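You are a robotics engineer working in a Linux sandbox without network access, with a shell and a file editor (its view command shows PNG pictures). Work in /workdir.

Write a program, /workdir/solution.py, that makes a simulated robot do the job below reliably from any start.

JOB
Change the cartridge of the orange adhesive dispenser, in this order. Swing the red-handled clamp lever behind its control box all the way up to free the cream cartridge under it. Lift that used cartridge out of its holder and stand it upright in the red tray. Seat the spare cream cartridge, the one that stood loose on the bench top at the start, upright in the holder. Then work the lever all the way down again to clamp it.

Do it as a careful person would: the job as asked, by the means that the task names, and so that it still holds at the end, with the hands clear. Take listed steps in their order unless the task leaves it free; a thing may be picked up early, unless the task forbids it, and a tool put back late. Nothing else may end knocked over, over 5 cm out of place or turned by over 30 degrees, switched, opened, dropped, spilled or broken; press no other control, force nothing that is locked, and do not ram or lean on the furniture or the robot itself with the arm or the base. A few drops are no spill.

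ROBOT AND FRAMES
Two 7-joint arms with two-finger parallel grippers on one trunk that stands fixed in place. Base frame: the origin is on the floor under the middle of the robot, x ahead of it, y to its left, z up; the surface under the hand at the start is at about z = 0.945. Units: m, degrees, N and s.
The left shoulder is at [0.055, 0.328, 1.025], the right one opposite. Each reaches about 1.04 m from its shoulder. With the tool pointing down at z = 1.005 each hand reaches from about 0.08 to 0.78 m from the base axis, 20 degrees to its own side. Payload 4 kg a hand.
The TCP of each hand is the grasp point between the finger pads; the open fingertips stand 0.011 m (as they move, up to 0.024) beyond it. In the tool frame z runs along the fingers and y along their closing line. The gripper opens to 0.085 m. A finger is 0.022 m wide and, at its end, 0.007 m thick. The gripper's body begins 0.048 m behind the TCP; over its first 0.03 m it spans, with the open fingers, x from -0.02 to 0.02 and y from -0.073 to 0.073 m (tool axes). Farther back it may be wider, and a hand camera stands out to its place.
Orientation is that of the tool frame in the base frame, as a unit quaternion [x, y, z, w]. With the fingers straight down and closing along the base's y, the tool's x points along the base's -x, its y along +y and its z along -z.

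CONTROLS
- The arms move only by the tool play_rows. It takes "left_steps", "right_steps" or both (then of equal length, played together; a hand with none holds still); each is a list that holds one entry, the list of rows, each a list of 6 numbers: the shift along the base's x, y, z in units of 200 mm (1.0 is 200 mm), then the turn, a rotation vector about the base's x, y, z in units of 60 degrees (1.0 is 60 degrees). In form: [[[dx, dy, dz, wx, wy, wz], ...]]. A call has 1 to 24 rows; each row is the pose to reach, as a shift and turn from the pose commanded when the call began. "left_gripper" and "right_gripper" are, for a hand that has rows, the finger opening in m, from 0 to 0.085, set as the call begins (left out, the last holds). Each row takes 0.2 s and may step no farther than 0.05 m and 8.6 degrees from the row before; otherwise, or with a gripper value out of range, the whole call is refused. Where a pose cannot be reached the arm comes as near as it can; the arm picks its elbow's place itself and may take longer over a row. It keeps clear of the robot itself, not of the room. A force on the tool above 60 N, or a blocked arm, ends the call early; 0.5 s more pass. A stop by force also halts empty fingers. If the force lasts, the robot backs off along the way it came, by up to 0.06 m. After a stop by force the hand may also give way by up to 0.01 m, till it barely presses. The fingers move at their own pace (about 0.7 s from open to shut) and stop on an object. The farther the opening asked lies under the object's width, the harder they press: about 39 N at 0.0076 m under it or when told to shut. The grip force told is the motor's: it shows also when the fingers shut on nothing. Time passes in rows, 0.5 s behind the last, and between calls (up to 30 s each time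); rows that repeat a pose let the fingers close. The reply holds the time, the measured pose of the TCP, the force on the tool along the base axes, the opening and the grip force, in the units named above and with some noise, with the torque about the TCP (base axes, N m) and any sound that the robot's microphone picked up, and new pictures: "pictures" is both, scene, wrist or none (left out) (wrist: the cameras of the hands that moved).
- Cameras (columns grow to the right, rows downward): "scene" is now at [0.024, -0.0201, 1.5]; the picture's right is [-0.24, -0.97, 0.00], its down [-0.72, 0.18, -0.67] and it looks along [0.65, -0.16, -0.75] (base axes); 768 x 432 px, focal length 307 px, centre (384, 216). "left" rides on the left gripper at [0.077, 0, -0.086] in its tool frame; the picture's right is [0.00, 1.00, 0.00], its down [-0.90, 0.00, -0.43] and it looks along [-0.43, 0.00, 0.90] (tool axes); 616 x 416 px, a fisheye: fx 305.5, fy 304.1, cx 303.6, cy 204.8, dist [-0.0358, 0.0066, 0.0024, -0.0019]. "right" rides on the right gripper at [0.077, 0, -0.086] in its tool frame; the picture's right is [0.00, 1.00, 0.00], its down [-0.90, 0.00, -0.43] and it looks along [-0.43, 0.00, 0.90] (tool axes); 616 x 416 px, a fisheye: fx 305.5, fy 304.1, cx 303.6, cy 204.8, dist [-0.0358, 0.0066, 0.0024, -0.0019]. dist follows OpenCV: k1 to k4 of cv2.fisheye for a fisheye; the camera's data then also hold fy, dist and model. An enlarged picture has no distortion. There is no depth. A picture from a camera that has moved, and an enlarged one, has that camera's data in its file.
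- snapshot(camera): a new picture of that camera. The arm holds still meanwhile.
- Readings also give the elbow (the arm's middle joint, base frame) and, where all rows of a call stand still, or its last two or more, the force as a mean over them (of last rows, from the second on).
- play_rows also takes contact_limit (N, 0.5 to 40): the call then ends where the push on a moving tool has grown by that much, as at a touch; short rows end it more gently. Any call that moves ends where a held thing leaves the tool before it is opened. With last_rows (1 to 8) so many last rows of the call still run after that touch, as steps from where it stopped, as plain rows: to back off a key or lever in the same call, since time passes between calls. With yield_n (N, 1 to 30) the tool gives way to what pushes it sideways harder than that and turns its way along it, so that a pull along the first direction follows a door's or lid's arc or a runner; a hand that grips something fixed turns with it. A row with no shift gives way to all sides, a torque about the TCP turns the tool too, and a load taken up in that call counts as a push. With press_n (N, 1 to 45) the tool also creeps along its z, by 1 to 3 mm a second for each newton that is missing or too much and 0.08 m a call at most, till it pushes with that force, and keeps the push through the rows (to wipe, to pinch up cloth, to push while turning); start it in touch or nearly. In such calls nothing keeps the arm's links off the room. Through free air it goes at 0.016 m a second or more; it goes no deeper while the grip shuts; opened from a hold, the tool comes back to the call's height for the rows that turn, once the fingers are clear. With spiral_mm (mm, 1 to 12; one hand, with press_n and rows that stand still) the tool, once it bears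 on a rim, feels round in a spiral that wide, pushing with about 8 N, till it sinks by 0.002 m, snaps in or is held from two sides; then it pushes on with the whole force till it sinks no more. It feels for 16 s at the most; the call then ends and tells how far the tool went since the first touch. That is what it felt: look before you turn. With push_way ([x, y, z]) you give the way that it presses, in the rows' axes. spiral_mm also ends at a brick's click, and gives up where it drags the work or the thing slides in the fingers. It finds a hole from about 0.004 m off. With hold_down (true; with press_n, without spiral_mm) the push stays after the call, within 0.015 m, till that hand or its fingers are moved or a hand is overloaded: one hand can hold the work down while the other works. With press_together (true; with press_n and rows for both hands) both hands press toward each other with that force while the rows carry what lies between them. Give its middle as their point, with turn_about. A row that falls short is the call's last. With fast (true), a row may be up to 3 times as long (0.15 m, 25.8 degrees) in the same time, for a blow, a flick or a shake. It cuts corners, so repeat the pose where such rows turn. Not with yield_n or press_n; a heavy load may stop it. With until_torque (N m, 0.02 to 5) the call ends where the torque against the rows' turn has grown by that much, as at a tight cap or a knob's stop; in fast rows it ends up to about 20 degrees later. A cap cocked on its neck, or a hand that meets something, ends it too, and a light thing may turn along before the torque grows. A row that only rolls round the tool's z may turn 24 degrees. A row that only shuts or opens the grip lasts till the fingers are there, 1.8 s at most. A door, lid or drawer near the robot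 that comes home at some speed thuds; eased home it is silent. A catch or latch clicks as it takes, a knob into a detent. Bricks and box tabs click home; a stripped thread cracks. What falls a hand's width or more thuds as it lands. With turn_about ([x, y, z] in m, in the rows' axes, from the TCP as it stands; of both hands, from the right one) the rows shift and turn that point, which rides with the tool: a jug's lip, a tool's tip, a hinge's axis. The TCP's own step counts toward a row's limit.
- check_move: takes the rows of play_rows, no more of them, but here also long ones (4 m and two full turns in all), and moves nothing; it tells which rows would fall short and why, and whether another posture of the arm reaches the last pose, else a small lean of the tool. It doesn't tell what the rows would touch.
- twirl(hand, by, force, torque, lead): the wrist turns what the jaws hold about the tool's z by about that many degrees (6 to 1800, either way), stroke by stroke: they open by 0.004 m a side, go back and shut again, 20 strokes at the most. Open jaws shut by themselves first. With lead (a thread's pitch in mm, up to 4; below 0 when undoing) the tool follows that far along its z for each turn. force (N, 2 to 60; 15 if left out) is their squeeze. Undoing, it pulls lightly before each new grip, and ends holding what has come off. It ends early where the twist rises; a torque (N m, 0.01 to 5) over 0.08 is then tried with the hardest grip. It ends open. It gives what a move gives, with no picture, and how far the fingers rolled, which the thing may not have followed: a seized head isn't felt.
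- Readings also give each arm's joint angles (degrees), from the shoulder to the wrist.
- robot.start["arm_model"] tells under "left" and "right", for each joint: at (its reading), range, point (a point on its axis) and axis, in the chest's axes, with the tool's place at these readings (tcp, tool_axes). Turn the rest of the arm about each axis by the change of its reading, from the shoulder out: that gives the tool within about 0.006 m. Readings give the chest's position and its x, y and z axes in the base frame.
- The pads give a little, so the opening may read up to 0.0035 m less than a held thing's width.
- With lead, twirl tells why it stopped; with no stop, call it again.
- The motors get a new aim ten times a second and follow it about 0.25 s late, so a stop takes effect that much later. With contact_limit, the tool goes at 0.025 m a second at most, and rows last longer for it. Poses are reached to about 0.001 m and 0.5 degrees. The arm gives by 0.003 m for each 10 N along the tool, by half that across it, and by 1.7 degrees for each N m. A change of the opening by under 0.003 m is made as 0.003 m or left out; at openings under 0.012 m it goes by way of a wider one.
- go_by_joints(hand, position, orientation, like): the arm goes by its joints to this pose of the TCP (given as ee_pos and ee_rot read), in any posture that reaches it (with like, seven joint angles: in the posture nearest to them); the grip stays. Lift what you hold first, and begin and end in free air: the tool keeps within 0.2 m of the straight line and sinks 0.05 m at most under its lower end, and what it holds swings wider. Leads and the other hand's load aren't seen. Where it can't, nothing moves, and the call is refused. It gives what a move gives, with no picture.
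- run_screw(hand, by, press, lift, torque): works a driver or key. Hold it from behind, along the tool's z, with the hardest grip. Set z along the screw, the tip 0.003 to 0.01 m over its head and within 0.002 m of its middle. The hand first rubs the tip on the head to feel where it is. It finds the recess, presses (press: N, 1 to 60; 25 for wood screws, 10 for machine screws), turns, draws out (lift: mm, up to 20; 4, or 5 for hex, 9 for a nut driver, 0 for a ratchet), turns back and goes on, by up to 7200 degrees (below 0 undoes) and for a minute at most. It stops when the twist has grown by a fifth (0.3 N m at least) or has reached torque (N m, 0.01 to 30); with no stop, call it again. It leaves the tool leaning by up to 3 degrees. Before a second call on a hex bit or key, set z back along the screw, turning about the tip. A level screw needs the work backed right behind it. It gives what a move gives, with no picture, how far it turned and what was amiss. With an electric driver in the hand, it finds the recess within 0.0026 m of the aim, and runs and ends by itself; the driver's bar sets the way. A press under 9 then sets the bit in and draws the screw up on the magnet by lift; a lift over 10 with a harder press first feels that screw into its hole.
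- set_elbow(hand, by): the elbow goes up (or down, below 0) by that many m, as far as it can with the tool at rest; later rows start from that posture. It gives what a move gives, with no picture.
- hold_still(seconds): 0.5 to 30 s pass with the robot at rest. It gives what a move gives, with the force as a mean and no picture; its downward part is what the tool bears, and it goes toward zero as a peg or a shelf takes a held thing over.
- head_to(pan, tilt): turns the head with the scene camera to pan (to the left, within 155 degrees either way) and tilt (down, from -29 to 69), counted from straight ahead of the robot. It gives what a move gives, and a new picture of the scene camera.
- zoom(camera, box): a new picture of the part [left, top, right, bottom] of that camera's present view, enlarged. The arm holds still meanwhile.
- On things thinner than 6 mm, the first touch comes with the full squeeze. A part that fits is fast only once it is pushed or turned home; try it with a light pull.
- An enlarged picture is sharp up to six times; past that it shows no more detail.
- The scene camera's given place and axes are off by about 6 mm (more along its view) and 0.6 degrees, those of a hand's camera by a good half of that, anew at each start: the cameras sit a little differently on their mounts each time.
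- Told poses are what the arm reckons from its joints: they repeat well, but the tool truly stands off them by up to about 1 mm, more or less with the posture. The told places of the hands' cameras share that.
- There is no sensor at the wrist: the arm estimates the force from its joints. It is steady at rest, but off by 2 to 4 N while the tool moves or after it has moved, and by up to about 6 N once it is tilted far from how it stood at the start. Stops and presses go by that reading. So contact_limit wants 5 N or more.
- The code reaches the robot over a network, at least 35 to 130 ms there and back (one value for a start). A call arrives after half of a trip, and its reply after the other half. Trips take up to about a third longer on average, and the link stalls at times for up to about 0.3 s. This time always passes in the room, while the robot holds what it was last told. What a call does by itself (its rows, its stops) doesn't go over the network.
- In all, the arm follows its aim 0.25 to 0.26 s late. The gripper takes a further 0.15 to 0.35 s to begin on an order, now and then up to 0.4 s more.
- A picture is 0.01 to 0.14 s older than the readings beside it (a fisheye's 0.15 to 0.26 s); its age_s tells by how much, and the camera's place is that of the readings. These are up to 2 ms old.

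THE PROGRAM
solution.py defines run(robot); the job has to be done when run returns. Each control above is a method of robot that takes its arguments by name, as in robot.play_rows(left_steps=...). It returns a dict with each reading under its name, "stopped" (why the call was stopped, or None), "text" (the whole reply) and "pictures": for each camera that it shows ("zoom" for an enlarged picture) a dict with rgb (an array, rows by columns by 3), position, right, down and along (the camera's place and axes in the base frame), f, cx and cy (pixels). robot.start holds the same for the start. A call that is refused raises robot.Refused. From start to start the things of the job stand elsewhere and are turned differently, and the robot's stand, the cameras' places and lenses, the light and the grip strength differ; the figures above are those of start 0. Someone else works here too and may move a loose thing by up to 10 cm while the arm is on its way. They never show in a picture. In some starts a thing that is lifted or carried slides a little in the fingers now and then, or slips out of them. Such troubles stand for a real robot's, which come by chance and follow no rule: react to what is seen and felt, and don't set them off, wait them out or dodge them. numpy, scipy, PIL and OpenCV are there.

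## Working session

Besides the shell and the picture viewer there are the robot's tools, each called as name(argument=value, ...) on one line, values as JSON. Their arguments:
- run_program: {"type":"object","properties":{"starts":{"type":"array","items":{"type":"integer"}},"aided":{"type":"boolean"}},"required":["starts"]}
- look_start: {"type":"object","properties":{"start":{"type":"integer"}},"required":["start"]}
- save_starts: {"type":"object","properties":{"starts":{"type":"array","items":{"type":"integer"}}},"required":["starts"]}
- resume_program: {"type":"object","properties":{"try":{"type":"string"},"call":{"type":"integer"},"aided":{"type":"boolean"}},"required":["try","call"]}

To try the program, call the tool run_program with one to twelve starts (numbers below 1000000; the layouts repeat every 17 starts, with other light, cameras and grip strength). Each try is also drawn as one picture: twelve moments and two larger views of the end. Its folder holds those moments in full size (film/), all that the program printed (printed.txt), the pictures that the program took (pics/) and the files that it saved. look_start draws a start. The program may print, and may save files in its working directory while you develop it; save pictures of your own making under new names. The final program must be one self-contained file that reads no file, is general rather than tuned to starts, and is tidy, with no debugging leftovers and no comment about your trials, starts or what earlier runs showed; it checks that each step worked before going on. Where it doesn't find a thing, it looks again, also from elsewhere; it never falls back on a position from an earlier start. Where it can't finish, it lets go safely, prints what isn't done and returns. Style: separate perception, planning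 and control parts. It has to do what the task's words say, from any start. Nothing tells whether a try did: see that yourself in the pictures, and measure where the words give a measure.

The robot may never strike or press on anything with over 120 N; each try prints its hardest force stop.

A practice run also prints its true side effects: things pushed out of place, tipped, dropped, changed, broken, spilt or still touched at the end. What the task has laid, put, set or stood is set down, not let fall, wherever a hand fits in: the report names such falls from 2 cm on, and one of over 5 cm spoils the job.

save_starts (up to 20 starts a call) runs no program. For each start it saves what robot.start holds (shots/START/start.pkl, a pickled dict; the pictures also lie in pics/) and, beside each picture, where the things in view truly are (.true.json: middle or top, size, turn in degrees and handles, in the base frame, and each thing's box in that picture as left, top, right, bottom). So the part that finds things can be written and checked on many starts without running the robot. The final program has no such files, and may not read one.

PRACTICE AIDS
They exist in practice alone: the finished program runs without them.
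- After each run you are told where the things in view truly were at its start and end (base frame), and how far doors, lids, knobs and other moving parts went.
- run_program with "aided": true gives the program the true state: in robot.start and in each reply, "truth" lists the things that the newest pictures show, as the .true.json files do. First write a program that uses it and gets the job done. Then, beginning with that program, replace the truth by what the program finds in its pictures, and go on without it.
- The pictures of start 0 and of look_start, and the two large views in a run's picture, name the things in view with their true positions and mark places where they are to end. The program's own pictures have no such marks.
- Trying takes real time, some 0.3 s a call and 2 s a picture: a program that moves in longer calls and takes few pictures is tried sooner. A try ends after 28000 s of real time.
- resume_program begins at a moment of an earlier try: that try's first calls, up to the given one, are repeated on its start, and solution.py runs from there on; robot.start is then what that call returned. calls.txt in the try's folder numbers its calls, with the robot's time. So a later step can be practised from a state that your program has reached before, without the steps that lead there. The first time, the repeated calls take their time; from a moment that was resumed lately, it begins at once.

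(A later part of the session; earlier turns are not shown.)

```bash
cd /workdir; ls; ls runs; wc -l src/*.py; cat src/a_geometry.py src/b_shapes.py
```

```text
dev
pics
runs
shots
solution.py
src
start0
002_start4
003_start4
004_start15
004_start4
004_start5
005_start0
005_start1
005_start14
005_start2
005_start3
005_start6
005_start7
005_start8
006_start0
007_start2
008_start1
008_start10
008_start14
008_start6
008_start8
008_start9
  150 src/a_geometry.py
   72 src/b_shapes.py
  405 src/c_perception.py
  172 src/d_planning.py
   96 src/e_control.py
  300 src/f_job.py
 1195 total
"""Changes the cartridge of the adhesive dispenser with the right arm and its hand camera.

Lengths are in metres, angles in degrees and poses in the base frame unless said otherwise.
The parts: geometry, shapes, perception, planning, control, and the job that ties them together.
"""
import copy
import itertools
from collections import namedtuple

import cv2
import numpy as np
from scipy import ndimage
from scipy.spatial import ConvexHull
from scipy.spatial.transform import Rotation

# ======================================================================================
# Geometry
# ======================================================================================

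X, Y, Z = np.eye(3)


def turn(axis, degrees):
    return Rotation.from_rotvec(np.asarray(axis, float) * np.radians(degrees)).as_matrix()


def rotvec(matrix):
    return Rotation.from_matrix(matrix).as_rotvec(degrees=True)


def length(v):
    return np.linalg.norm(v, axis=-1)


def unit(v):
    return v / np.maximum(length(v), 1e-12)[..., None]


def angle_between(a, b):
    return float(np.degrees(np.arccos(np.clip(unit(a) @ unit(b), -1, 1))))


def swing(a, b):
    """The smallest rotation that takes direction a to direction b."""
    return turn(unit(np.cross(a, b)), angle_between(a, b))


def grid(*axes):
    return np.array(list(itertools.product(*axes)), float)


class Pose:
    """A rigid placement: position p and rotation matrix R."""

    def __init__(self, p=(0, 0, 0), R=np.eye(3)):
        self.p, self.R = np.array(p, float), np.array(R, float)

    def __matmul__(self, other):
        return Pose(self(other.p), self.R @ other.R)

    def __call__(self, points):
        return np.asarray(points, float) @ self.R.T + self.p

    def inverse(self):
        return Pose(-self.p @ self.R, self.R.T)

    def shifted(self, by):
        return Pose(self.p + by, self.R)

    def nudged(self, six):
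        """Shifted and turned in its own axes."""
        return self @ Pose(six[:3], turn(six[3:], 1))

    def backed(self, distance):
        return self.shifted(-distance * self.R[:, 2])

    def gap(self, other):
        """The distance and the angle to another pose."""
        return length(self.p - other.p), length(rotvec(self.R.T @ other.R))

    @property
    def yaw(self):
        return float(np.degrees(np.arctan2(self.R[1, 0], self.R[0, 0])))

    @property
    def tilt(self):
        return angle_between(self.R[:, 2], Z)


class Solid:
    """A convex body: its bounding planes, and points spread along its edges."""

    def __init__(self, corners, colour=None, spacing=0.004):
        hull = ConvexHull(corners)
        self.colour, self.middle = colour, hull.points.mean(axis=0)
        self.planes = np.unique(hull.equations.round(6), axis=0)
        rows = []
        for i, around in enumerate(hull.neighbors):
            for j in around[around > i]:
                first, second = hull.equations[i, :3], hull.equations[j, :3]
                if first @ second < 0.9999:
                    a, b = hull.points[np.intersect1d(hull.simplices[i], hull.simplices[j])]
                    count = max(1, round(length(b - a) / spacing))
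                    rows += [(a + (b - a) * (k + 0.5) / count, unit(b - a), first, second) for k in range(count)]
        self.edge_points, self.edge_ways, self.normals_a, self.normals_b = np.array(rows).transpose(1, 0, 2)
        self.sharp = np.sum(self.normals_a * self.normals_b, axis=1) < 0.85

    def distance(self, points):
        """A lower bound of the distance to each point; negative inside."""
        return (points @ self.planes[:, :3].T + self.planes[:, 3]).max(axis=-1)

    def surface(self, spacing=0.016):
        """Points on the edges and faces."""
        low, high = self.edge_points.min(axis=0), self.edge_points.max(axis=0)
        inner = grid(*(np.linspace(a, b, 2 + int((b - a) / spacing)) for a, b in zip(low, high)))
        return np.vstack([self.edge_points, inner[np.abs(self.distance(inner)) < 0.002]])

    def entry(self, eye, rays, skin=0.0004):
        """How far along each ray from the eye the body begins; infinite for a miss."""
        height = self.planes[:, :3] @ eye + self.planes[:, 3] + skin
        slope = rays @ self.planes[:, :3].T
        crossing = -height / np.where(np.abs(slope) < 1e-12, 1e-12, slope)
        enter = np.where(slope < 0, crossing, 0).max(axis=-1)
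        leave = np.where(slope >= 0, crossing, np.inf).min(axis=-1)
        return np.where(enter < leave, enter, np.inf)


def box(x, y, z, chamfer=0.0, **options):
    """A block that spans the three ranges."""
    corners = grid(x, y, z)
    inward = np.sign(corners.mean(axis=0) - corners)
    return Solid(np.vstack([corners + chamfer * inward * (1 - axis) for axis in np.eye(3)]), **options)


def rod(a, b, radius, sides=24, **options):
    way = unit(np.subtract(b, a))
    across = unit(np.cross(way, X if abs(way[0]) < 0.9 else Y))
    spokes = [radius * turn(way, 360 * k / sides) @ across for k in range(sides)]
    return Solid([end + spoke for end in (a, b) for spoke in spokes], **options)


def placed(solids, pose):
    return [(solid, pose) for solid in solids]


def clearance(points, parts):
    """How far each point is from the nearest of the placed solids."""
    return np.min([solid.distance(pose.inverse()(points)) for solid, pose in parts], axis=0)


# ======================================================================================
# Shapes
# ======================================================================================

# The cartridge, about the middle of its foot.
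CARTRIDGE_WIDTH = 0.056
CARTRIDGE_MIDDLE = 0.065 * Z
CAP_MIDDLE = 0.139 * Z
CARTRIDGE = [box((-0.028, 0.028), (-0.028, 0.028), (0, 0.130), 0.008, colour="pale"),
             rod((0, 0, 0.130), (0, 0, 0.145), 0.012, colour="cap")]

# The tray, about the middle of its underside, x along its length.
TRAY_FLOOR, TRAY_RIM = 0.004, 0.040
TRAY_INSIDE = np.array([0.086, 0.056])
TRAY = Solid(np.vstack([grid((-0.093, 0.093), (-0.063, 0.063), [0]),
                        grid((-0.096, 0.096), (-0.066, 0.066), (TRAY_RIM - 0.005, TRAY_RIM))]), colour="red")
TRAY_WALLS = [box(side * np.array([0.088, 0.096]), (-0.066, 0.066), (0, TRAY_RIM)) for side in (-1, 1)] + \
             [box((-0.096, 0.096), side * np.array([0.058, 0.066]), (0, TRAY_RIM)) for side in (-1, 1)]

# The dispenser, about the middle of the holder's seat, x toward the lever's post.
SEAT_HEIGHT, JAW_HEIGHT = 0.020, 0.039
JAWS = [box(side * np.array([0.032, 0.045]), (-0.018, 0.018), (0, JAW_HEIGHT), 0.002) for side in (-1, 1)] + \
       [box((-0.018, 0.018), side * np.array([0.032, 0.045]), (0, JAW_HEIGHT), 0.002) for side in (-1, 1)]
SEAT = box((-0.055, 0.090), (-0.050, 0.050), (-SEAT_HEIGHT, 0))
POST = box((0.062, 0.088), (-0.013, 0.013), (0, 0.160), 0.002)
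HOLDER = [*JAWS, SEAT, POST]
CONTROL_BOX = [box((-0.232, -0.130), (-0.090, 0.070), (-SEAT_HEIGHT, 0.152)),
               box((-0.250, -0.230), (-0.093, 0.073), (0.140, 0.154)),
               box((-0.250, -0.230), (-0.075, 0.050), (0.010, 0.050))]
TURNTABLE = box((-0.21, 0.05), (0.08, 0.30), (-SEAT_HEIGHT, 0.055))
CURING_PLATE = box((-0.34, -0.08), (-0.46, -0.205), (-SEAT_HEIGHT, 0.07))
KEEP_OUT = [box((-0.12, 0.12), (0.15, 0.23), (0, 0.35)),        # nozzle and its stand
            box((0.07, 0.15), (0.02, 0.15), (0.12, 0.35)),      # hose
            box((-0.36, -0.34), (-0.29, -0.23), (0, 0.045)),    # dial of the curing plate
            box((-0.60, 0.30), (-1.0, 1.0), (-0.2, -SEAT_HEIGHT)),  # bench
            box((0.19, 0.30), (-1.0, 1.0), (0, 1.0)),           # wall
            box((-0.30, 0.19), (0.55, 1.0), (0, 0.30)),         # equipment to the left
            box((-0.30, 0.19), (-1.0, -0.46), (0, 0.20))]       # stock to the right
FREE_BENCH = grid((-0.42, -0.37, -0.32), np.arange(-0.12, 0.40, 0.05), [-SEAT_HEIGHT])

# The lever, about its pivot. Its angle counts from the clamped, level position.
PIVOT = np.array([0.075, 0, 0.175])
LEVER_UP = 100
HANDLE_MIDDLE = np.array([-0.137, -0.041, 0])
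LEVER = [rod((-0.137, -0.008, 0), (-0.137, -0.074, 0), 0.0097, colour="red"),
         box((-0.147, 0.008), (-0.008, 0.008), (-0.006, 0.006), 0.0015),
         rod((-0.075, 0, -0.006), (-0.075, 0, -0.030), 0.0145)]

# The hand, in the tool frame.
OPEN = 0.085
CAMERA_PLACE, CAMERA_SIGHT = np.array([0.077, 0, -0.086]), unit(np.array([-0.22, 0, 1]))
PALM = [box((-0.020, 0.020), (-0.040, 0.040), (-0.078, -0.048), spacing=0.012),
        rod((0, 0, -0.078), (0, 0, -0.31), 0.046, sides=12, spacing=0.02)]
HAND_FITTINGS = [box((0.04, 0.095), (-0.022, 0.022), (-0.11, -0.08), spacing=0.01),
                 box((-0.065, 0.085), (-0.045, 0.045), (-0.15, -0.11), spacing=0.012),
                 box((-0.065, -0.04), (-0.022, 0.022), (-0.12, -0.08), spacing=0.012)]


def fingers(opening):
    inner, tip = opening / 2, 0.011 + 0.013 * np.sqrt(max(0.0, 1 - opening / OPEN))
    solids = []
    for side in (-1, 1):
        solids.append(box((-0.011, 0.011), side * (inner + np.array([0, 0.009])), (tip - 0.05, tip), spacing=0.008))
        solids.append(Solid(np.vstack([grid((-0.02, 0.02), side * (inner + np.array([0, 0.03])), [tip - 0.05]),
                                       grid((-0.02, 0.02), side * np.array([0.02, 0.066]), [-0.085])]), spacing=0.01))
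    return solids


def lever_pose(station, angle):
    return station @ Pose(PIVOT, turn(Y, angle))
```

```bash
cd /workdir; cat src/c_perception.py
```

```text
# ======================================================================================
# Perception
# ======================================================================================

Fit = namedtuple("Fit", "value support points")


def ramp(values, zero, one):
    return np.clip((values - zero) / (one - zero), 0, 1)


def colour_maps(rgb):
    """How much each pixel looks like the red parts, a cartridge's cap, and its pale body."""
    red, green, blue = np.moveaxis(np.maximum(rgb, 1), -1, 0)
    depth, hue = 1 - blue / red, (green - blue) / np.maximum(red - blue, 1)
    vivid = ramp(depth, 0.35, 0.5) * ramp(red, 30, 55)
    cap = (vivid * ramp(hue, 0.14, 0.22) * ramp(hue, 0.46, 0.38) > 0.5).astype(np.uint8)
    cap = cv2.morphologyEx(ndimage.binary_opening(cap, np.ones((2, 2))).astype(np.uint8), cv2.MORPH_CLOSE, np.ones((7, 7)))
    return {"red": vivid * ramp(hue, 0.22, 0.14),
            "cap": cv2.blur(ndimage.binary_fill_holes(cap).astype(np.float32), (3, 3)),
            "pale": ramp(green / red, 1.16, 1.06) * ramp(depth, -0.06, 0.04) * ramp(depth, 0.55, 0.42) * ramp(red, 50, 80)}


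def sample(image, pixels):
    """The image's values at fractional pixel positions."""
    flat = pixels.reshape(-1, 2).astype(np.float32)
    rows = np.resize(flat, (max(1, -(-len(flat) // 1024)), 1024, 2))
    values = cv2.remap(image, rows, None, cv2.INTER_LINEAR, borderMode=cv2.BORDER_REPLICATE)
    return values.reshape(-1, *image.shape[2:])[:len(flat)].reshape(pixels.shape[:-1] + image.shape[2:])


class View:
    """A picture of the hand camera, with the camera's pose and what is known to block its sight."""

    CELL = 4

    def __init__(self, picture, tool, opening, mount):
        self.rgb = cv2.GaussianBlur(picture["rgb"].astype(np.float32), (0, 0), 0.6)
        self.colours = colour_maps(self.rgb)
        axes = np.column_stack([picture["right"], picture["down"], picture["along"]])
        self.told = Pose(picture["position"], Rotation.from_matrix(axes).as_matrix())
        self.pose, self.tool = self.told.nudged(mount), tool
        self.focal = np.array([picture["f"], picture["fy"]])
        self.centre = np.array([picture["cx"], picture["cy"]]) - 0.5
        self.lens = np.array(picture["dist"])[::-1]
        rows, columns = np.mgrid[0:self.rgb.shape[0]:self.CELL, 0:self.rgb.shape[1]:self.CELL]
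        self.cells = np.stack([columns, rows], axis=-1) + (self.CELL - 1) / 2
        self.depth = np.where(length((self.cells - self.centre) / self.focal) < 1.0, np.inf, 0)
        self.depth = self.behind(placed(fingers(opening) + PALM, tool)).depth

    def bend(self, theta):
        return 1 + theta ** 2 * np.polyval(self.lens, theta ** 2)

    def project(self, points, pose=None):
        local = (pose or self.pose).inverse()(points)
        theta = np.arctan2(length(local[..., :2]), local[..., 2])
        return unit(local[..., :2]) * (theta * self.bend(np.minimum(theta, 1.5)))[..., None] * self.focal + self.centre

    def rays(self, pixels):
        flat = (np.asarray(pixels, float) - self.centre) / self.focal
        theta = radius = length(flat)
        for _ in range(6):
            theta = radius / self.bend(theta)
        return np.concatenate([unit(flat) * np.sin(theta)[..., None], np.cos(theta)[..., None]], axis=-1) @ self.pose.R.T

    def at_height(self, pixels, z):
        rays = self.rays(pixels)
        return self.pose.p + rays * ((z - self.pose.p[2]) / np.minimum(rays[..., 2], -1e-3))[..., None]

    def behind(self, parts):
        """The same view, with whatever lies behind these parts taken as hidden."""
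        view, rays = copy.copy(self), self.rays(self.cells)
        for solid, pose in parts:
            entry = solid.entry(pose.inverse()(self.pose.p), rays @ pose.R)
            view.depth = np.minimum(view.depth, cv2.erode(entry, np.ones((3, 3))))
        return view

    def sees(self, points, pixels):
        size = np.array(self.rgb.shape[1::-1])
        column, row = np.moveaxis(np.clip(pixels, 0, size - 1).astype(int) // self.CELL, -1, 0)
        framed = np.all((pixels > 2) & (pixels < size - 3), axis=-1)
        return framed & (length(points - self.pose.p) < self.depth[row, column] + 0.004)

    def pixels_of(self, colour, stride):
        """A sparse set of the pixels that have this colour."""
        return np.argwhere(self.colours[colour][::stride, ::stride] > 0.6)[:, ::-1] * stride


def colour_score(views, probes, positions, R):
    """For a body turned by R at each position, how well its probes (points, colour, weight) show their colours."""
    total = 0
    for points, colour, weight in probes:
        spots = points @ R.T + positions[:, None]
        shown = count = 0
        for view in views:
            pixels = view.project(spots)
            seen = view.sees(spots, pixels)
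            shown, count = shown + (sample(view.colours[colour], pixels) * seen).sum(axis=1), count + seen.sum(axis=1)
        total = total + weight * shown / (count + 0.15 * len(points))
    return total


def best_placements(views, probes, anchor, positions, rotations, count=1, apart=0.02):
    """The best distinct poses among all rotations with the anchor point put at any of the positions."""
    if not len(positions):
        return []
    scores = np.array([colour_score(views, probes, positions - R @ anchor, R) for R in rotations])
    top, found = scores.max(axis=0), []
    while len(found) < count and top.max() > 0.3:
        i = top.argmax()
        R = rotations[scores[:, i].argmax()]
        found.append(Pose(positions[i] - R @ anchor, R))
        top[length(positions - positions[i]) < apart] = 0
    return found


def visible_edges(view, parts):
    """For each part, the edge points in sight, their pixels, outward normals and outline flags.

    The normals are longer than a pixel for near points, where a small error shows as a large one.
    """
    for solid, pose in parts:
        sight = unit(pose.inverse()(view.pose.p) - solid.edge_points)
        facing = np.array([np.sum(sight * solid.normals_a, axis=1), np.sum(sight * solid.normals_b, axis=1)])
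        outline = (facing[0] > 0) != (facing[1] > 0)
        chosen = np.flatnonzero(outline | (solid.sharp & (facing.min(axis=0) > 0.15)))
        points = pose(solid.edge_points[chosen])
        pixels, rays = view.project(points), points - view.pose.p
        seen = view.sees(points, pixels)
        for other, where in parts:
            if other is not solid:
                seen &= other.entry(where.inverse()(view.pose.p), rays @ where.R) > 1
        chosen, pixels = chosen[seen], pixels[seen]
        ahead = view.project(pose(solid.edge_points[chosen] + 1e-4 * solid.edge_ways[chosen]))
        normals = unit(ahead - pixels)[:, ::-1] * [1, -1]
        normals *= np.where(np.sum(normals * (pixels - view.project(pose(solid.middle))), axis=1) < 0, -1, 1)[:, None]
        yield solid.edge_points[chosen], pixels, normals * np.clip(0.22 / length(rays[seen]), 1, 3)[:, None], outline[chosen]


def edge_peaks(view, pixels, normals, outline, colour, reach):
    """Offsets and strengths (0 to 1) of the picture's edges along each normal."""
    steps = np.arange(-reach - 1, reach + 1.01, 0.5)
    line = pixels[:, None] + steps[:, None] * normals[:, None]
    along = (normals[:, ::-1] * [1, -1])[:, None]
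    profile = sum(sample(view.rgb, line + side * along) for side in (-1.5, 0, 1.5)) / 3
    slope = length(profile[:, 2:] - profile[:, :-2]) / (ndimage.maximum_filter1d(length(profile), 13)[:, 1:-1] + 40)
    before, middle, after = slope[:, :-2], slope[:, 1:-1], slope[:, 2:]
    peak = (middle >= before) & (middle > after)
    offsets = steps[2:-2] + peak * 0.25 * (before - after) / np.minimum(before - 2 * middle + after, -1e-9)
    strength = peak * ramp(middle, 0.012, 0.06)
    if colour:
        inside, outside = (sample(view.colours[colour], line[:, 2:-2] + side * normals[:, None]) for side in (-2, 2))
        strength = strength * (0.15 + 0.85 * inside) * (1 - 0.6 * outside * outline[:, None])
    return offsets, strength * np.where(outline, 1, 0.6)[:, None]


def fit_edges(views, parts_at, spread, reaches=(8, 5, 3, 2), mount=None):
    """Finds the parameters for which the model's edges fall on those of the pictures.

    parts_at turns parameters into placed solids, and spread tells how far from zero each may be.
    Given a mount, six more parameters correct how the camera sits on the hand.
    """
    own = len(spread)
    spread = np.array([*spread, *([0.003] * 3 + [0.35] * 3 if mount is not None else [])])
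    x = np.concatenate([np.zeros(own), mount if mount is not None else []])
    support, count = 0.0, 0
    for reach in reaches:
        trials = [x, *(x + np.diag(spread) * 1e-3)]
        models = [parts_at(trial[:own]) for trial in trials]
        rows = []
        for view in views:
            cameras = [view.pose if mount is None else view.told.nudged(trial[own:]) for trial in trials]
            view.pose = cameras[0]
            for k, (points, pixels, normals, outline) in enumerate(visible_edges(view, models[0])):
                if len(points):
                    gauge = 1e3 * normals / length(normals)[:, None] ** 2
                    slopes = [np.sum((view.project(model[k][1](points), camera) - pixels) * gauge, axis=1)
                              for model, camera in zip(models[1:], cameras[1:])]
                    peaks = edge_peaks(view, pixels, normals, outline, models[0][k][0].colour, reach)
                    rows.append((np.transpose(slopes), *peaks, outline))
        if not rows:
            return Fit(x, 0.0, 0)
        slopes, offsets, strength, outline = (np.concatenate(column) for column in zip(*rows))
        step = np.zeros(len(x))
        for width in np.geomspace(reach / 2, max(0.6, reach / 5), 10):
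            near = strength * np.exp(-0.5 * ((offsets - (slopes @ step)[:, None]) / width) ** 2)
            share = near / (near.sum(axis=1, keepdims=True) + 0.2) / (8 * width)
            step = np.linalg.solve(slopes.T @ (slopes * share.sum(axis=1)[:, None]) + np.eye(len(x)),
                                   slopes.T @ (share * offsets).sum(axis=1) - x / spread)
        x = x + step * spread
        met = (ramp(strength, 0.1, 0.4) * (np.abs(offsets - (slopes @ step)[:, None]) < 1.2)).max(axis=1)
        support, count = float(np.average(met, weights=np.where(outline, 1, 0.6))), len(met)
    return Fit(x, support, count)


def fit_pose(views, solids, guess, spread, about=np.zeros(3), reaches=(8, 5, 3, 2)):
    """Refines a body's pose; spread is for shifts along and turns about its axes, 0 to hold one."""
    free = np.flatnonzero(spread)

    def pose_at(x):
        return guess.shifted(guess.R @ about).nudged(x @ np.eye(6)[free]) @ Pose(-about)

    fit = fit_edges(views, lambda x: placed(solids, pose_at(x)), np.array(spread)[free], reaches)
    return fit._replace(value=pose_at(fit.value))


def spots_of(views, colour, heights, stride):
    """The points at these heights that have the colour in the views that show them."""
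    spots = np.vstack([view.at_height(view.pixels_of(colour, stride), z) for view in views for z in heights])
    spots = np.unique(np.round(spots / 0.005), axis=0) * 0.005
    return spots[colour_score(views, [(np.zeros((1, 3)), colour, 1)], spots, np.eye(3)) > 0.6]


STATION_PROBES = [(PIVOT + HANDLE_MIDDLE + grid((-0.007, 0, 0.007), np.linspace(-0.03, 0.03, 7), [0]), "red", 1),
                  (PIVOT + HANDLE_MIDDLE + np.vstack([grid((-0.016, 0.016), (-0.02, 0, 0.02), [0]),
                                                      grid((-0.004, 0, 0.004), (-0.04, 0.04), [0])]), "red", -1),
                  (grid([-0.028], (-0.02, 0, 0.02), (0.1, 0.11, 0.12)), "pale", 0.5)]


def fit_station(views, guess, mount):
    """The pose of the clamped, loaded dispenser and the camera's mounting error, fitted together."""
    def pose_at(x):
        return guess.nudged([*x[:3], 0, 0, x[3]])

    def parts_at(x):
        return placed(HOLDER + CARTRIDGE, pose_at(x)) + placed(LEVER, lever_pose(pose_at(x), 0))

    fit = fit_edges(views, parts_at, [0.015, 0.015, 0.015, 4], (12, 8, 5, 3, 3, 2), mount)
    return fit._replace(value=(pose_at(fit.value), fit.value[4:]))


def find_station(views):
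    """The dispenser's pose, starting from the red handle of its lever; None if it is not in the views."""
    spots = spots_of(views, "red", np.arange(0.95, 1.17, 0.008), 4)
    yaws = [turn(Z, yaw) for yaw in range(-40, 41, 8)]
    for guess in best_placements(views, STATION_PROBES, PIVOT + HANDLE_MIDDLE, spots, yaws, count=5):
        fit = fit_station([view.behind(placed(CONTROL_BOX, guess)) for view in views], guess, np.zeros(6))
        if fit.support > 0.55 and fit.points > 200:
            return fit.value[0]
    return None


def lever_angle(view, station):
    """The lever's angle, or None if its handle cannot be made out."""
    angles = np.arange(-6, LEVER_UP + 7)
    handle = HANDLE_MIDDLE + grid((-0.005, 0.005), np.linspace(-0.025, 0.025, 5), (-0.005, 0.005))
    levers = [lever_pose(station, angle) for angle in angles]
    rough = angles[np.argmax([colour_score([view], [(handle, "red", 1)], lever.p[None], lever.R)[0] for lever in levers])]
    fit = fit_edges([view], lambda x: placed(LEVER, lever_pose(station, rough + x[0])), [5], (12, 6, 3, 2))
    return rough + fit.value[0] if fit.support > 0.4 and fit.points > 20 else None


def rectangle(half_x, half_y, z):
    return np.vstack([grid(np.linspace(-half_x, half_x, 9), (-half_y, half_y), [z]),
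                      grid((-half_x, half_x), np.linspace(-half_y, half_y, 7), [z])])


TRAY_PROBES = [(rectangle(0.088, 0.058, TRAY_RIM), "red", 1),
               (rectangle(0.108, 0.078, TRAY_RIM), "red", -0.7)]


def fit_tray(views, guess):
    fit = fit_pose(views, [TRAY], guess, [0.015, 0.015, 0, 0, 0, 8], reaches=(12, 8, 4, 3))
    return fit.value if fit.support > 0.5 and fit.points > 60 else None


def find_tray(views, bench):
    """The tray's pose on the bench, or None."""
    red = np.vstack([view.at_height(view.pixels_of("red", 6), bench + TRAY_RIM / 2) for view in views])
    cells = np.unique(np.round(red[length(red[:, :2]) < 1.0] / 0.012), axis=0)
    middles = np.unique((cells[:, None] + grid((-4, 0, 4), (-4, 0, 4), [0])).reshape(-1, 3), axis=0) * 0.012
    middles[:, 2] = bench
    yaws = [turn(Z, yaw) for yaw in range(-90, 90, 10)]
    guesses = best_placements(views, TRAY_PROBES, np.zeros(3), middles, yaws, count=3)
    return next(filter(None, (fit_tray(views, guess) for guess in guesses)), None)


def rings(radius, heights):
    return np.array([turn(Z, angle) @ [radius, 0, z] for angle in range(0, 360, 60) for z in heights])


CARTRIDGE_PROBES = [(rings(0.024, (0.008, 0.05, 0.095, 0.12)), "pale", 0.7), (rings(0.009, [CAP_MIDDLE[2]]), "cap", 0.3)]
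ON_ITS_FOOT = [0.01, 0.01, 0.002, 0, 0, 15]
ANY_WAY = [0.01, 0.01, 0.01, 10, 10, 15]


def fit_cartridge(views, guess, spread):
    """The best fit from the guess turned about its axis, or None if no cartridge is there."""
    fit = max((fit_pose(views, CARTRIDGE, guess @ Pose(R=turn(Z, roll)), spread, CARTRIDGE_MIDDLE, (12, 8, 5, 3, 2))
               for roll in (0, -30, 30)), key=lambda fit: fit.support)
    coloured = colour_score(views, CARTRIDGE_PROBES[:1], fit.value.p[None], fit.value.R)[0] > 0.4
    return fit.value if fit.support > 0.5 and fit.points > 80 and coloured else None


def find_cartridges(views, bench, fixtures, standing):
    """The poses of the cartridges in the views: of those that stand at the bench's level, or of all."""
    if standing:
        heights, axes = [bench + CAP_MIDDLE[2]], [np.eye(3)]
    else:
        heights = bench + np.arange(0.02, 0.34, 0.008)
        axes = [turn(Z, heading) @ turn(Y, tilt) for tilt in range(0, 121, 15)
                for heading in np.linspace(0, 360, 1 + round(23 * np.sin(np.radians(tilt))), endpoint=False)]
    spots = spots_of(views, "cap", heights, 3)
    spots = spots[(clearance(spots, fixtures) > 0.004) & (length(spots[:, :2]) < 1.0)]
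    found = []
    for guess in best_placements(views, CARTRIDGE_PROBES, CAP_MIDDLE, spots, axes, count=10, apart=0.025):
        guess = Pose([*guess.p[:2], bench]) if standing else guess
        if all(length(guess(CARTRIDGE_MIDDLE) - other(CARTRIDGE_MIDDLE)) > 0.045 for other in found):
            found += filter(None, [fit_cartridge(views, guess, ON_ITS_FOOT if standing else ANY_WAY)])
    return found


def find_grip(view, expected):
    """The held cartridge's pose in the tool frame, which may have slid or swung from the expected one; or None."""
    def fit_from(shift, slide, pitch):
        guess = view.tool @ Pose(shift * X, turn(Y, pitch)) @ expected @ Pose(-slide * Z)
        return fit_pose([view], CARTRIDGE, guess, [0.006, 0.006, 0.01, 5, 5, 5], CARTRIDGE_MIDDLE, (10, 6, 4, 2))

    fit = fit_from(0, 0, 0)
    if fit.support < 0.75:
        starts = grid((-0.008, 0, 0.008), (-0.008, 0.008, 0.02), (-20, -10, 0, 10, 20))
        fit = max([fit, *(fit_from(*start) for start in starts)], key=lambda fit: fit.support)
    return view.tool.inverse() @ fit.value if fit.support > 0.5 else None


class Scene:
    """What is known about the work place."""

    def __init__(self, station):
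        self.station, self.lever, self.tray = station, 0.0, None
        self.cartridges = {"used": station}
        self.lost = set()

    @property
    def bench(self):
        return self.station.p[2] - SEAT_HEIGHT

    def housings(self):
        return placed([*CONTROL_BOX, TURNTABLE, CURING_PLATE], self.station)

    def pockets(self):
        return placed(JAWS, self.station) + (placed(TRAY_WALLS, self.tray) if self.tray else [])

    def obstacles(self, without=None):
        parts = self.housings() + self.pockets() + placed([SEAT, POST, *KEEP_OUT], self.station)
        parts += placed(LEVER, lever_pose(self.station, self.lever))
        for name, pose in self.cartridges.items():
            if name != without and name not in self.lost:
                parts += placed(CARTRIDGE, pose)
        return parts

    def in_place(self, name):
        """Whether the used cartridge stands in the tray, or the spare one in the holder."""
        pose = self.cartridges.get(name)
        if pose is None or name in self.lost or pose.tilt > 5:
            return False
        if name == "spare":
            return bool(np.all(np.abs(self.station.inverse()(pose.p)) < 0.008))
        foot = self.tray.inverse()(pose.p)
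        return bool(np.all(np.abs(foot[:2]) < TRAY_INSIDE - 0.02) and abs(foot[2] - TRAY_FLOOR) < 0.01)

    def update_tray(self, views):
        tray = (self.tray and fit_tray(views, self.tray)) or find_tray(views, self.bench)
        self.tray = tray or self.tray
        return tray is not None

    def loose_cartridges(self, views, standing):
        views = [view.behind(self.pockets()) for view in views]
        return find_cartridges(views, self.bench, self.housings(), standing)

    def update_cartridge(self, name, view):
        """Measures a cartridge anew, where it was or standing near by; tells whether it was seen."""
        old = self.cartridges[name]
        pose = fit_cartridge([view.behind(self.pockets())], old, ON_ITS_FOOT if old.tilt < 1e-3 else ANY_WAY)
        if pose is None:
            others = [other for key, other in self.cartridges.items() if key != name]
            pose = next((found for found in self.loose_cartridges([view], standing=True)
                         if found.gap(old)[0] < 0.13 and all(found.gap(other)[0] > 0.04 for other in others)), None)
        if pose:
            self.cartridges[name] = upright_if_nearly(pose)
        return pose is not None

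    def identify(self, found, complete):
        """Tells the found cartridges apart by where each was last; false if that has to wait for more looks."""
        def distance(name, pose):
            return length((pose(CARTRIDGE_MIDDLE) - self.cartridges[name](CARTRIDGE_MIDDLE))[:2])

        names = list(self.cartridges)
        if len(found) >= 2:
            pairings = [list(zip(names, pair)) for pair in itertools.permutations(found, 2)]
        else:
            pairings = [[(name, pose)] for name in names for pose in found]
        if not pairings or not (complete or len(found) >= 2):
            return False
        for name, pose in min(pairings, key=lambda pairs: sum(
                distance(name, pose) * (1 if name in self.lost else 3) for name, pose in pairs)):
            self.cartridges[name] = upright_if_nearly(pose)
            self.lost.discard(name)
        return not self.lost


def upright_if_nearly(pose):
    return Pose(pose.p, swing(pose.R[:, 2], Z) @ pose.R) if pose.tilt < 4 else pose
```

```bash
cd /workdir; cat src/d_planning.py src/e_control.py
```

```text
# ======================================================================================
# Planning
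# ======================================================================================

DOWN = np.diag([-1.0, 1.0, -1.0])
SHOULDER = np.array([0.055, -0.328, 1.025])
WRIST_BEHIND_TCP, SHORTEST_REACH, LONGEST_REACH = 0.31, 0.27, 0.727
STANDOFF = 0.075        # the hand comes in and leaves along its fingers over this distance
HOVER = 0.06            # a cartridge is lifted and lowered straight over this height
AROUND_CARTRIDGE, AROUND_HANDLE, CAGING_HANDLE = 0.080, 0.045, 0.023

# Ways to hold a cartridge: the fingers' slant to its axis, the height on it, how far the TCP stays back, a cost.
HOLDS = [(20, 0.111, 0, 0), (5, 0.112, 0, 0.6), (35, 0.108, 0.004, 0.6), (50, 0.092, 0.008, 1.0),
         (65, 0.085, 0.008, 1.0), (80, 0.085, 0.007, 1.4), (95, 0.085, 0.006, 1.8)]

# The hand waits at `ready`, works at `work` and goes on to `after`.
Plan = namedtuple("Plan", "ready work after")


def hand_rotation(yaw=0, lean=0, roll=0):
    """Fingers down, rolled about the vertical, leaning forward, and all that turned by yaw."""
    return turn(Z, yaw) @ turn(Y, -lean) @ turn(Z, roll) @ DOWN


def heading(pose):
    return np.degrees(np.arctan2(*(pose.p - SHOULDER)[1::-1]))


def attitude(pose):
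    """The hand's lean (about x and y) and its spin, unwrapped so that no turn crosses the wrist's stop."""
    lean = swing(-Z, pose.R[:, 2])
    stop = heading(pose) + 40
    return np.array([*rotvec(lean)[:2], stop - (stop - Pose(R=lean.T @ pose.R @ DOWN).yaw) % 360])


def between(start, goal, step, turn_step):
    """Poses in even steps after start, up to the goal."""
    first, change = attitude(start), attitude(goal) - attitude(start)
    count = int(max(1, np.ceil(length(goal.p - start.p) / step), np.ceil(length(change) / turn_step)))
    poses = []
    for part in np.arange(1, count + 1) / count:
        about_x, about_y, spin = first + part * change
        poses.append(Pose(start.p + part * (goal.p - start.p), turn([about_x, about_y, 0], 1) @ turn(Z, spin) @ DOWN))
    return poses


def through(poses, step, turn_step):
    return [pose for start, goal in zip(poses, poses[1:]) for pose in between(start, goal, step, turn_step)]


def stretch(pose):
    return pose.backed(WRIST_BEHIND_TCP).p - SHOULDER


def in_reach(pose):
    return SHORTEST_REACH < length(stretch(pose)) < LONGEST_REACH and -290 < attitude(pose)[2] - heading(pose) < 20


def strain(pose, start):
    """A cost for the hand's attitude: far from the easy one, or from that at the start."""
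    easy = np.array([0, -20, heading(pose) - 35])
    return length(attitude(pose) - easy) / 120 + length(attitude(pose) - attitude(start)) / 240


def hand_points(opening, grip=None):
    """Points on the hand and what it holds, with room for that to slide."""
    points = [solid.surface() for solid in fingers(opening) + PALM + HAND_FITTINGS]
    if grip:
        points += [grip(CARTRIDGE[0].surface()[::2] - slide * Z) for slide in (0, 0.012)]
    return np.vstack(points)


def room(points, poses, obstacles):
    """The clearance of the points, given in the tool frame, at each pose."""
    return clearance(np.array([pose(points) for pose in poses]), obstacles).min(axis=1)


def raised(pose, height):
    """The pose at that height, drawn toward the shoulder as far as the reach demands."""
    pose = Pose([*pose.p[:2], height], pose.R)
    arm = stretch(pose)
    excess = length(arm[:2]) - np.sqrt(max(0.0, (LONGEST_REACH - 0.005) ** 2 - arm[2] ** 2))
    return pose.shifted(-max(0.0, excess) * unit(arm * [1, 1, 0]))


def routes(start, goal, points, obstacles, floor):
    """Ways to the goal, roomy and low ones first. Long ones keep all of the points above the floor height."""
    ends = room(points, [start, goal], obstacles)
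    heights = max(start.p[2], goal.p[2]) + np.arange(0, 0.25, 0.015)
    ways = [[start, goal]] + [[start, raised(start, z), raised(goal, z), goal] for z in heights]
    for margin in (0.022, 0.012, 0.004):
        for way in ways:
            crossing = between(*way[len(way) // 2 - 1:][:2], 0.03, 10)
            if length((goal.p - start.p)[:2]) > 0.1 and min(pose(points)[:, 2].min() for pose in crossing) < floor:
                continue
            poses = through(way, 0.02, 10)
            places = np.array([pose.p for pose in poses])
            near_ends = np.minimum(ends[0] + 0.1 * length(places - start.p), ends[1] + 0.1 * length(places - goal.p))
            longest = max(LONGEST_REACH, length(stretch(start)), length(stretch(goal))) + 0.001
            if all(length(stretch(pose)) < longest for pose in poses) and \
                    np.all(room(points, poses, obstacles) > np.minimum(margin, near_ends - 0.003)):
                yield way[1:]


def viewpoints(scene, target, start, points, lowest):
    """Hand poses that show the target, steep and easy ones first."""
    options = []
    for lean, roll, distance in grid((0, 15, 30, 45), (0, -45, -90, -135, -180), (0.34, 0.42, 0.50)):
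        R = hand_rotation(heading(Pose(target)) / 3, lean, roll)
        sight = R @ CAMERA_SIGHT
        tool = Pose(target - distance * sight - R @ CAMERA_PLACE, R)
        if tool.p[2] > lowest and in_reach(tool):
            hidden = clearance(target - np.outer(np.arange(0.03, 0.3, 0.01), sight), scene.housings()).min() < 0
            options.append((angle_between(sight, -Z) / 25 + strain(tool, start) + 3 * distance + 2 * hidden, tool))
    for _, tool in sorted(options, key=lambda option: option[0]):
        if room(points, [tool], scene.obstacles())[0] > 0.025:
            yield tool


def on_handle(station, angle):
    """The hand's pose with the fingers round the lever's handle; it leans further where the reach is short."""
    handle = lever_pose(station, angle)(HANDLE_MIDDLE - 0.009 * Y)
    poses = [Pose(handle, hand_rotation(station.yaw, 42 + 0.04 * angle + extra, -90)).backed(0.006) for extra in range(20)]
    return next((pose for pose in poses if length(stretch(pose)) < LONGEST_REACH), poses[-1])


def destinations(scene, name, for_now):
    """Foot poses, each with a cost: where the cartridge belongs, or free spots to stand it on for now."""
    if for_now:
        here = scene.cartridges[name].p
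        return [(3 * length((spot - here)[:2]), Pose(spot, turn(Z, yaw)))
                for spot in scene.station(FREE_BENCH) for yaw in range(0, 360, 30)]
    if name == "spare":
        return [(0, scene.station @ Pose(R=turn(Z, yaw))) for yaw in range(0, 360, 90)]
    return [(0, scene.tray @ Pose(TRAY_FLOOR * Z, turn(Z, yaw))) for yaw in range(0, 360, 10)]


def placings(scene, name, grip, start, for_now):
    """Plans to set down the cartridge that is held with this grip, the best first."""
    obstacles, hand = scene.obstacles(without=name), hand_points(AROUND_CARTRIDGE)
    waist = grip(rings(0.04, (0.03, 0.07, 0.11)))
    options = [(cost, foot @ grip.inverse()) for cost, foot in destinations(scene, name, for_now)]
    options = [(cost + strain(tool, start), tool) for cost, tool in options if in_reach(tool)]
    for margin in (0.012, 0.003):
        for _, tool in sorted(options, key=lambda option: option[0]):
            plan = Plan(tool.shifted(HOVER * Z), tool, tool.backed(STANDOFF))
            if for_now and room(waist, [tool], obstacles)[0] < 0.012 + margin:
                continue
            if in_reach(plan.ready) and room(hand, through(plan, 0.03, 10) + [plan.ready], obstacles).min() > margin:
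                yield plan


def graspings(scene, name, start):
    """Plans to pick up a cartridge: first those after which it can go straight to where it belongs."""
    cartridge, obstacles, hand = scene.cartridges[name], scene.obstacles(without=name), hand_points(AROUND_CARTRIDGE)
    options = []
    for (slant, height, back, cost), yaw, roll in itertools.product(HOLDS, range(0, 360, 90), (0, 180)):
        tool = cartridge @ Pose(height * Z, hand_rotation(yaw, slant, roll)).backed(back)
        if tool.R[2, 2] < -0.4 and in_reach(tool) and in_reach(tool.backed(STANDOFF)):
            spare_room = room(hand, [tool.backed(part * STANDOFF) for part in (0, 0.3, 0.6, 1)], obstacles).min()
            if spare_room > 0.001:
                options.append((cost + strain(tool, start) + 150 * max(0, 0.010 - spare_room), tool))
    for for_now in (False, True):
        for _, tool in sorted(options, key=lambda option: option[0]):
            grip = tool.inverse() @ cartridge
            load = np.vstack([hand, grip(CARTRIDGE[0].surface())])
            lifts = [[tool.shifted(part * HOVER * way) for part in (0.3, 0.6, 1)] for way in (Z, -tool.R[:, 2])]
            lift = next((lift for lift in lifts if in_reach(lift[-1]) and room(load, lift, obstacles).min() > -0.004), None)
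            if lift and next(placings(scene, name, grip, tool, for_now), None):
                yield Plan(tool.backed(STANDOFF), tool, lift[-1])


# ======================================================================================
# Control
# ======================================================================================

class Setback(Exception):
    """A step did not work, but a fresh attempt may."""


class Failure(Exception):
    """The job cannot go on."""


class Arm:
    """One arm with its gripper and hand camera."""

    def __init__(self, robot, side):
        self.robot, self.side, self.reading = robot, side, robot.start
        self.loaded = False

    @property
    def pose(self):
        return Pose(self.reading[f"{self.side}_ee_pos"], Rotation.from_quat(self.reading[f"{self.side}_ee_rot"]).as_matrix())

    @property
    def opening(self):
        return self.reading[f"{self.side}_grip_width"]

    def accept(self, reading):
        self.reading = reading
        if self.loaded and (self.opening < 0.015 or "left the tool" in (reading["stopped"] or "")):
            self.loaded = False
            raise Setback("the cartridge slipped out of the fingers")

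    def steps(self, poses):
        """The poses as rows from where the hand is; the turns are kept continuous past half a turn."""
        rows, last = [], np.zeros(3)
        for pose in poses:
            short = rotvec(pose.R @ self.pose.R.T)
            last = min((short, short - 360 * unit(short)), key=lambda way: length(way - last))
            rows.append([*((pose.p - self.pose.p) / 0.2).tolist(), *(last / 60).tolist()])
        return {f"{self.side}_steps": [rows]}

    def reaches(self, poses):
        rows = through([self.pose, *poses], 0.15, 30)
        rows = [rows[round(i)] for i in np.linspace(0, len(rows) - 1, min(len(rows), 24))]
        return "every row is in reach" in self.robot.check_move(**self.steps(rows))["text"]

    def play(self, poses, **options):
        """Goes through closely spaced poses; tells whether it came through without a stop."""
        for first in range(0, len(poses), 20):
            self.accept(self.robot.play_rows(**self.steps(poses[first:first + 20]), **options))
            if self.reading["stopped"]:
                return False
        return True

    def follow(self, way):
        """Moves through free air by way of these poses, and makes sure that it has arrived."""
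        for _ in range(3):
            rows = []
            for start, goal in zip([self.pose, *way], way):
                rows += (rows[-1:] if start.gap(goal)[0] > 0.005 else []) + between(start, goal, 0.035, 6)
            if not self.play(rows):
                raise Setback(f"the arm was stopped: {self.reading['stopped']}")
            distance, angle = self.pose.gap(way[-1])
            if distance < 0.002 and angle < 1.2:
                return
            if distance > 0.03:
                break
            way = way[-1:]
        if distance > 0.006 or angle > 3:
            raise Setback("the arm fell short of its aim")

    def feel(self, goal, limit):
        """Moves slowly to the goal; tells whether it came there without meeting a push of that many newtons."""
        return self.play(between(self.pose, goal, 0.005, 2), contact_limit=limit)

    def set_fingers(self, opening):
        self.loaded = False
        self.accept(self.robot.play_rows(**self.steps([self.pose] * 2), **{f"{self.side}_gripper": opening}))

    def grasp(self, width):
        """Shuts the fingers; tells whether they hold something that wide."""
        self.set_fingers(0.0)
        self.accept(self.robot.hold_still(seconds=0.6))
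        self.loaded = abs(self.opening - width) < 0.006 and self.reading[f"{self.side}_finger_force"] > 5
        return self.loaded

    def change_posture(self, goal, like):
        quaternion = Rotation.from_matrix(goal.R).as_quat().tolist()
        self.accept(self.robot.go_by_joints(hand=self.side, position=goal.p.tolist(), orientation=quaternion, like=like))

    def picture(self):
        self.accept(self.robot.hold_still(seconds=0.5))
        return self.robot.snapshot(camera=self.side)["pictures"][self.side]
```

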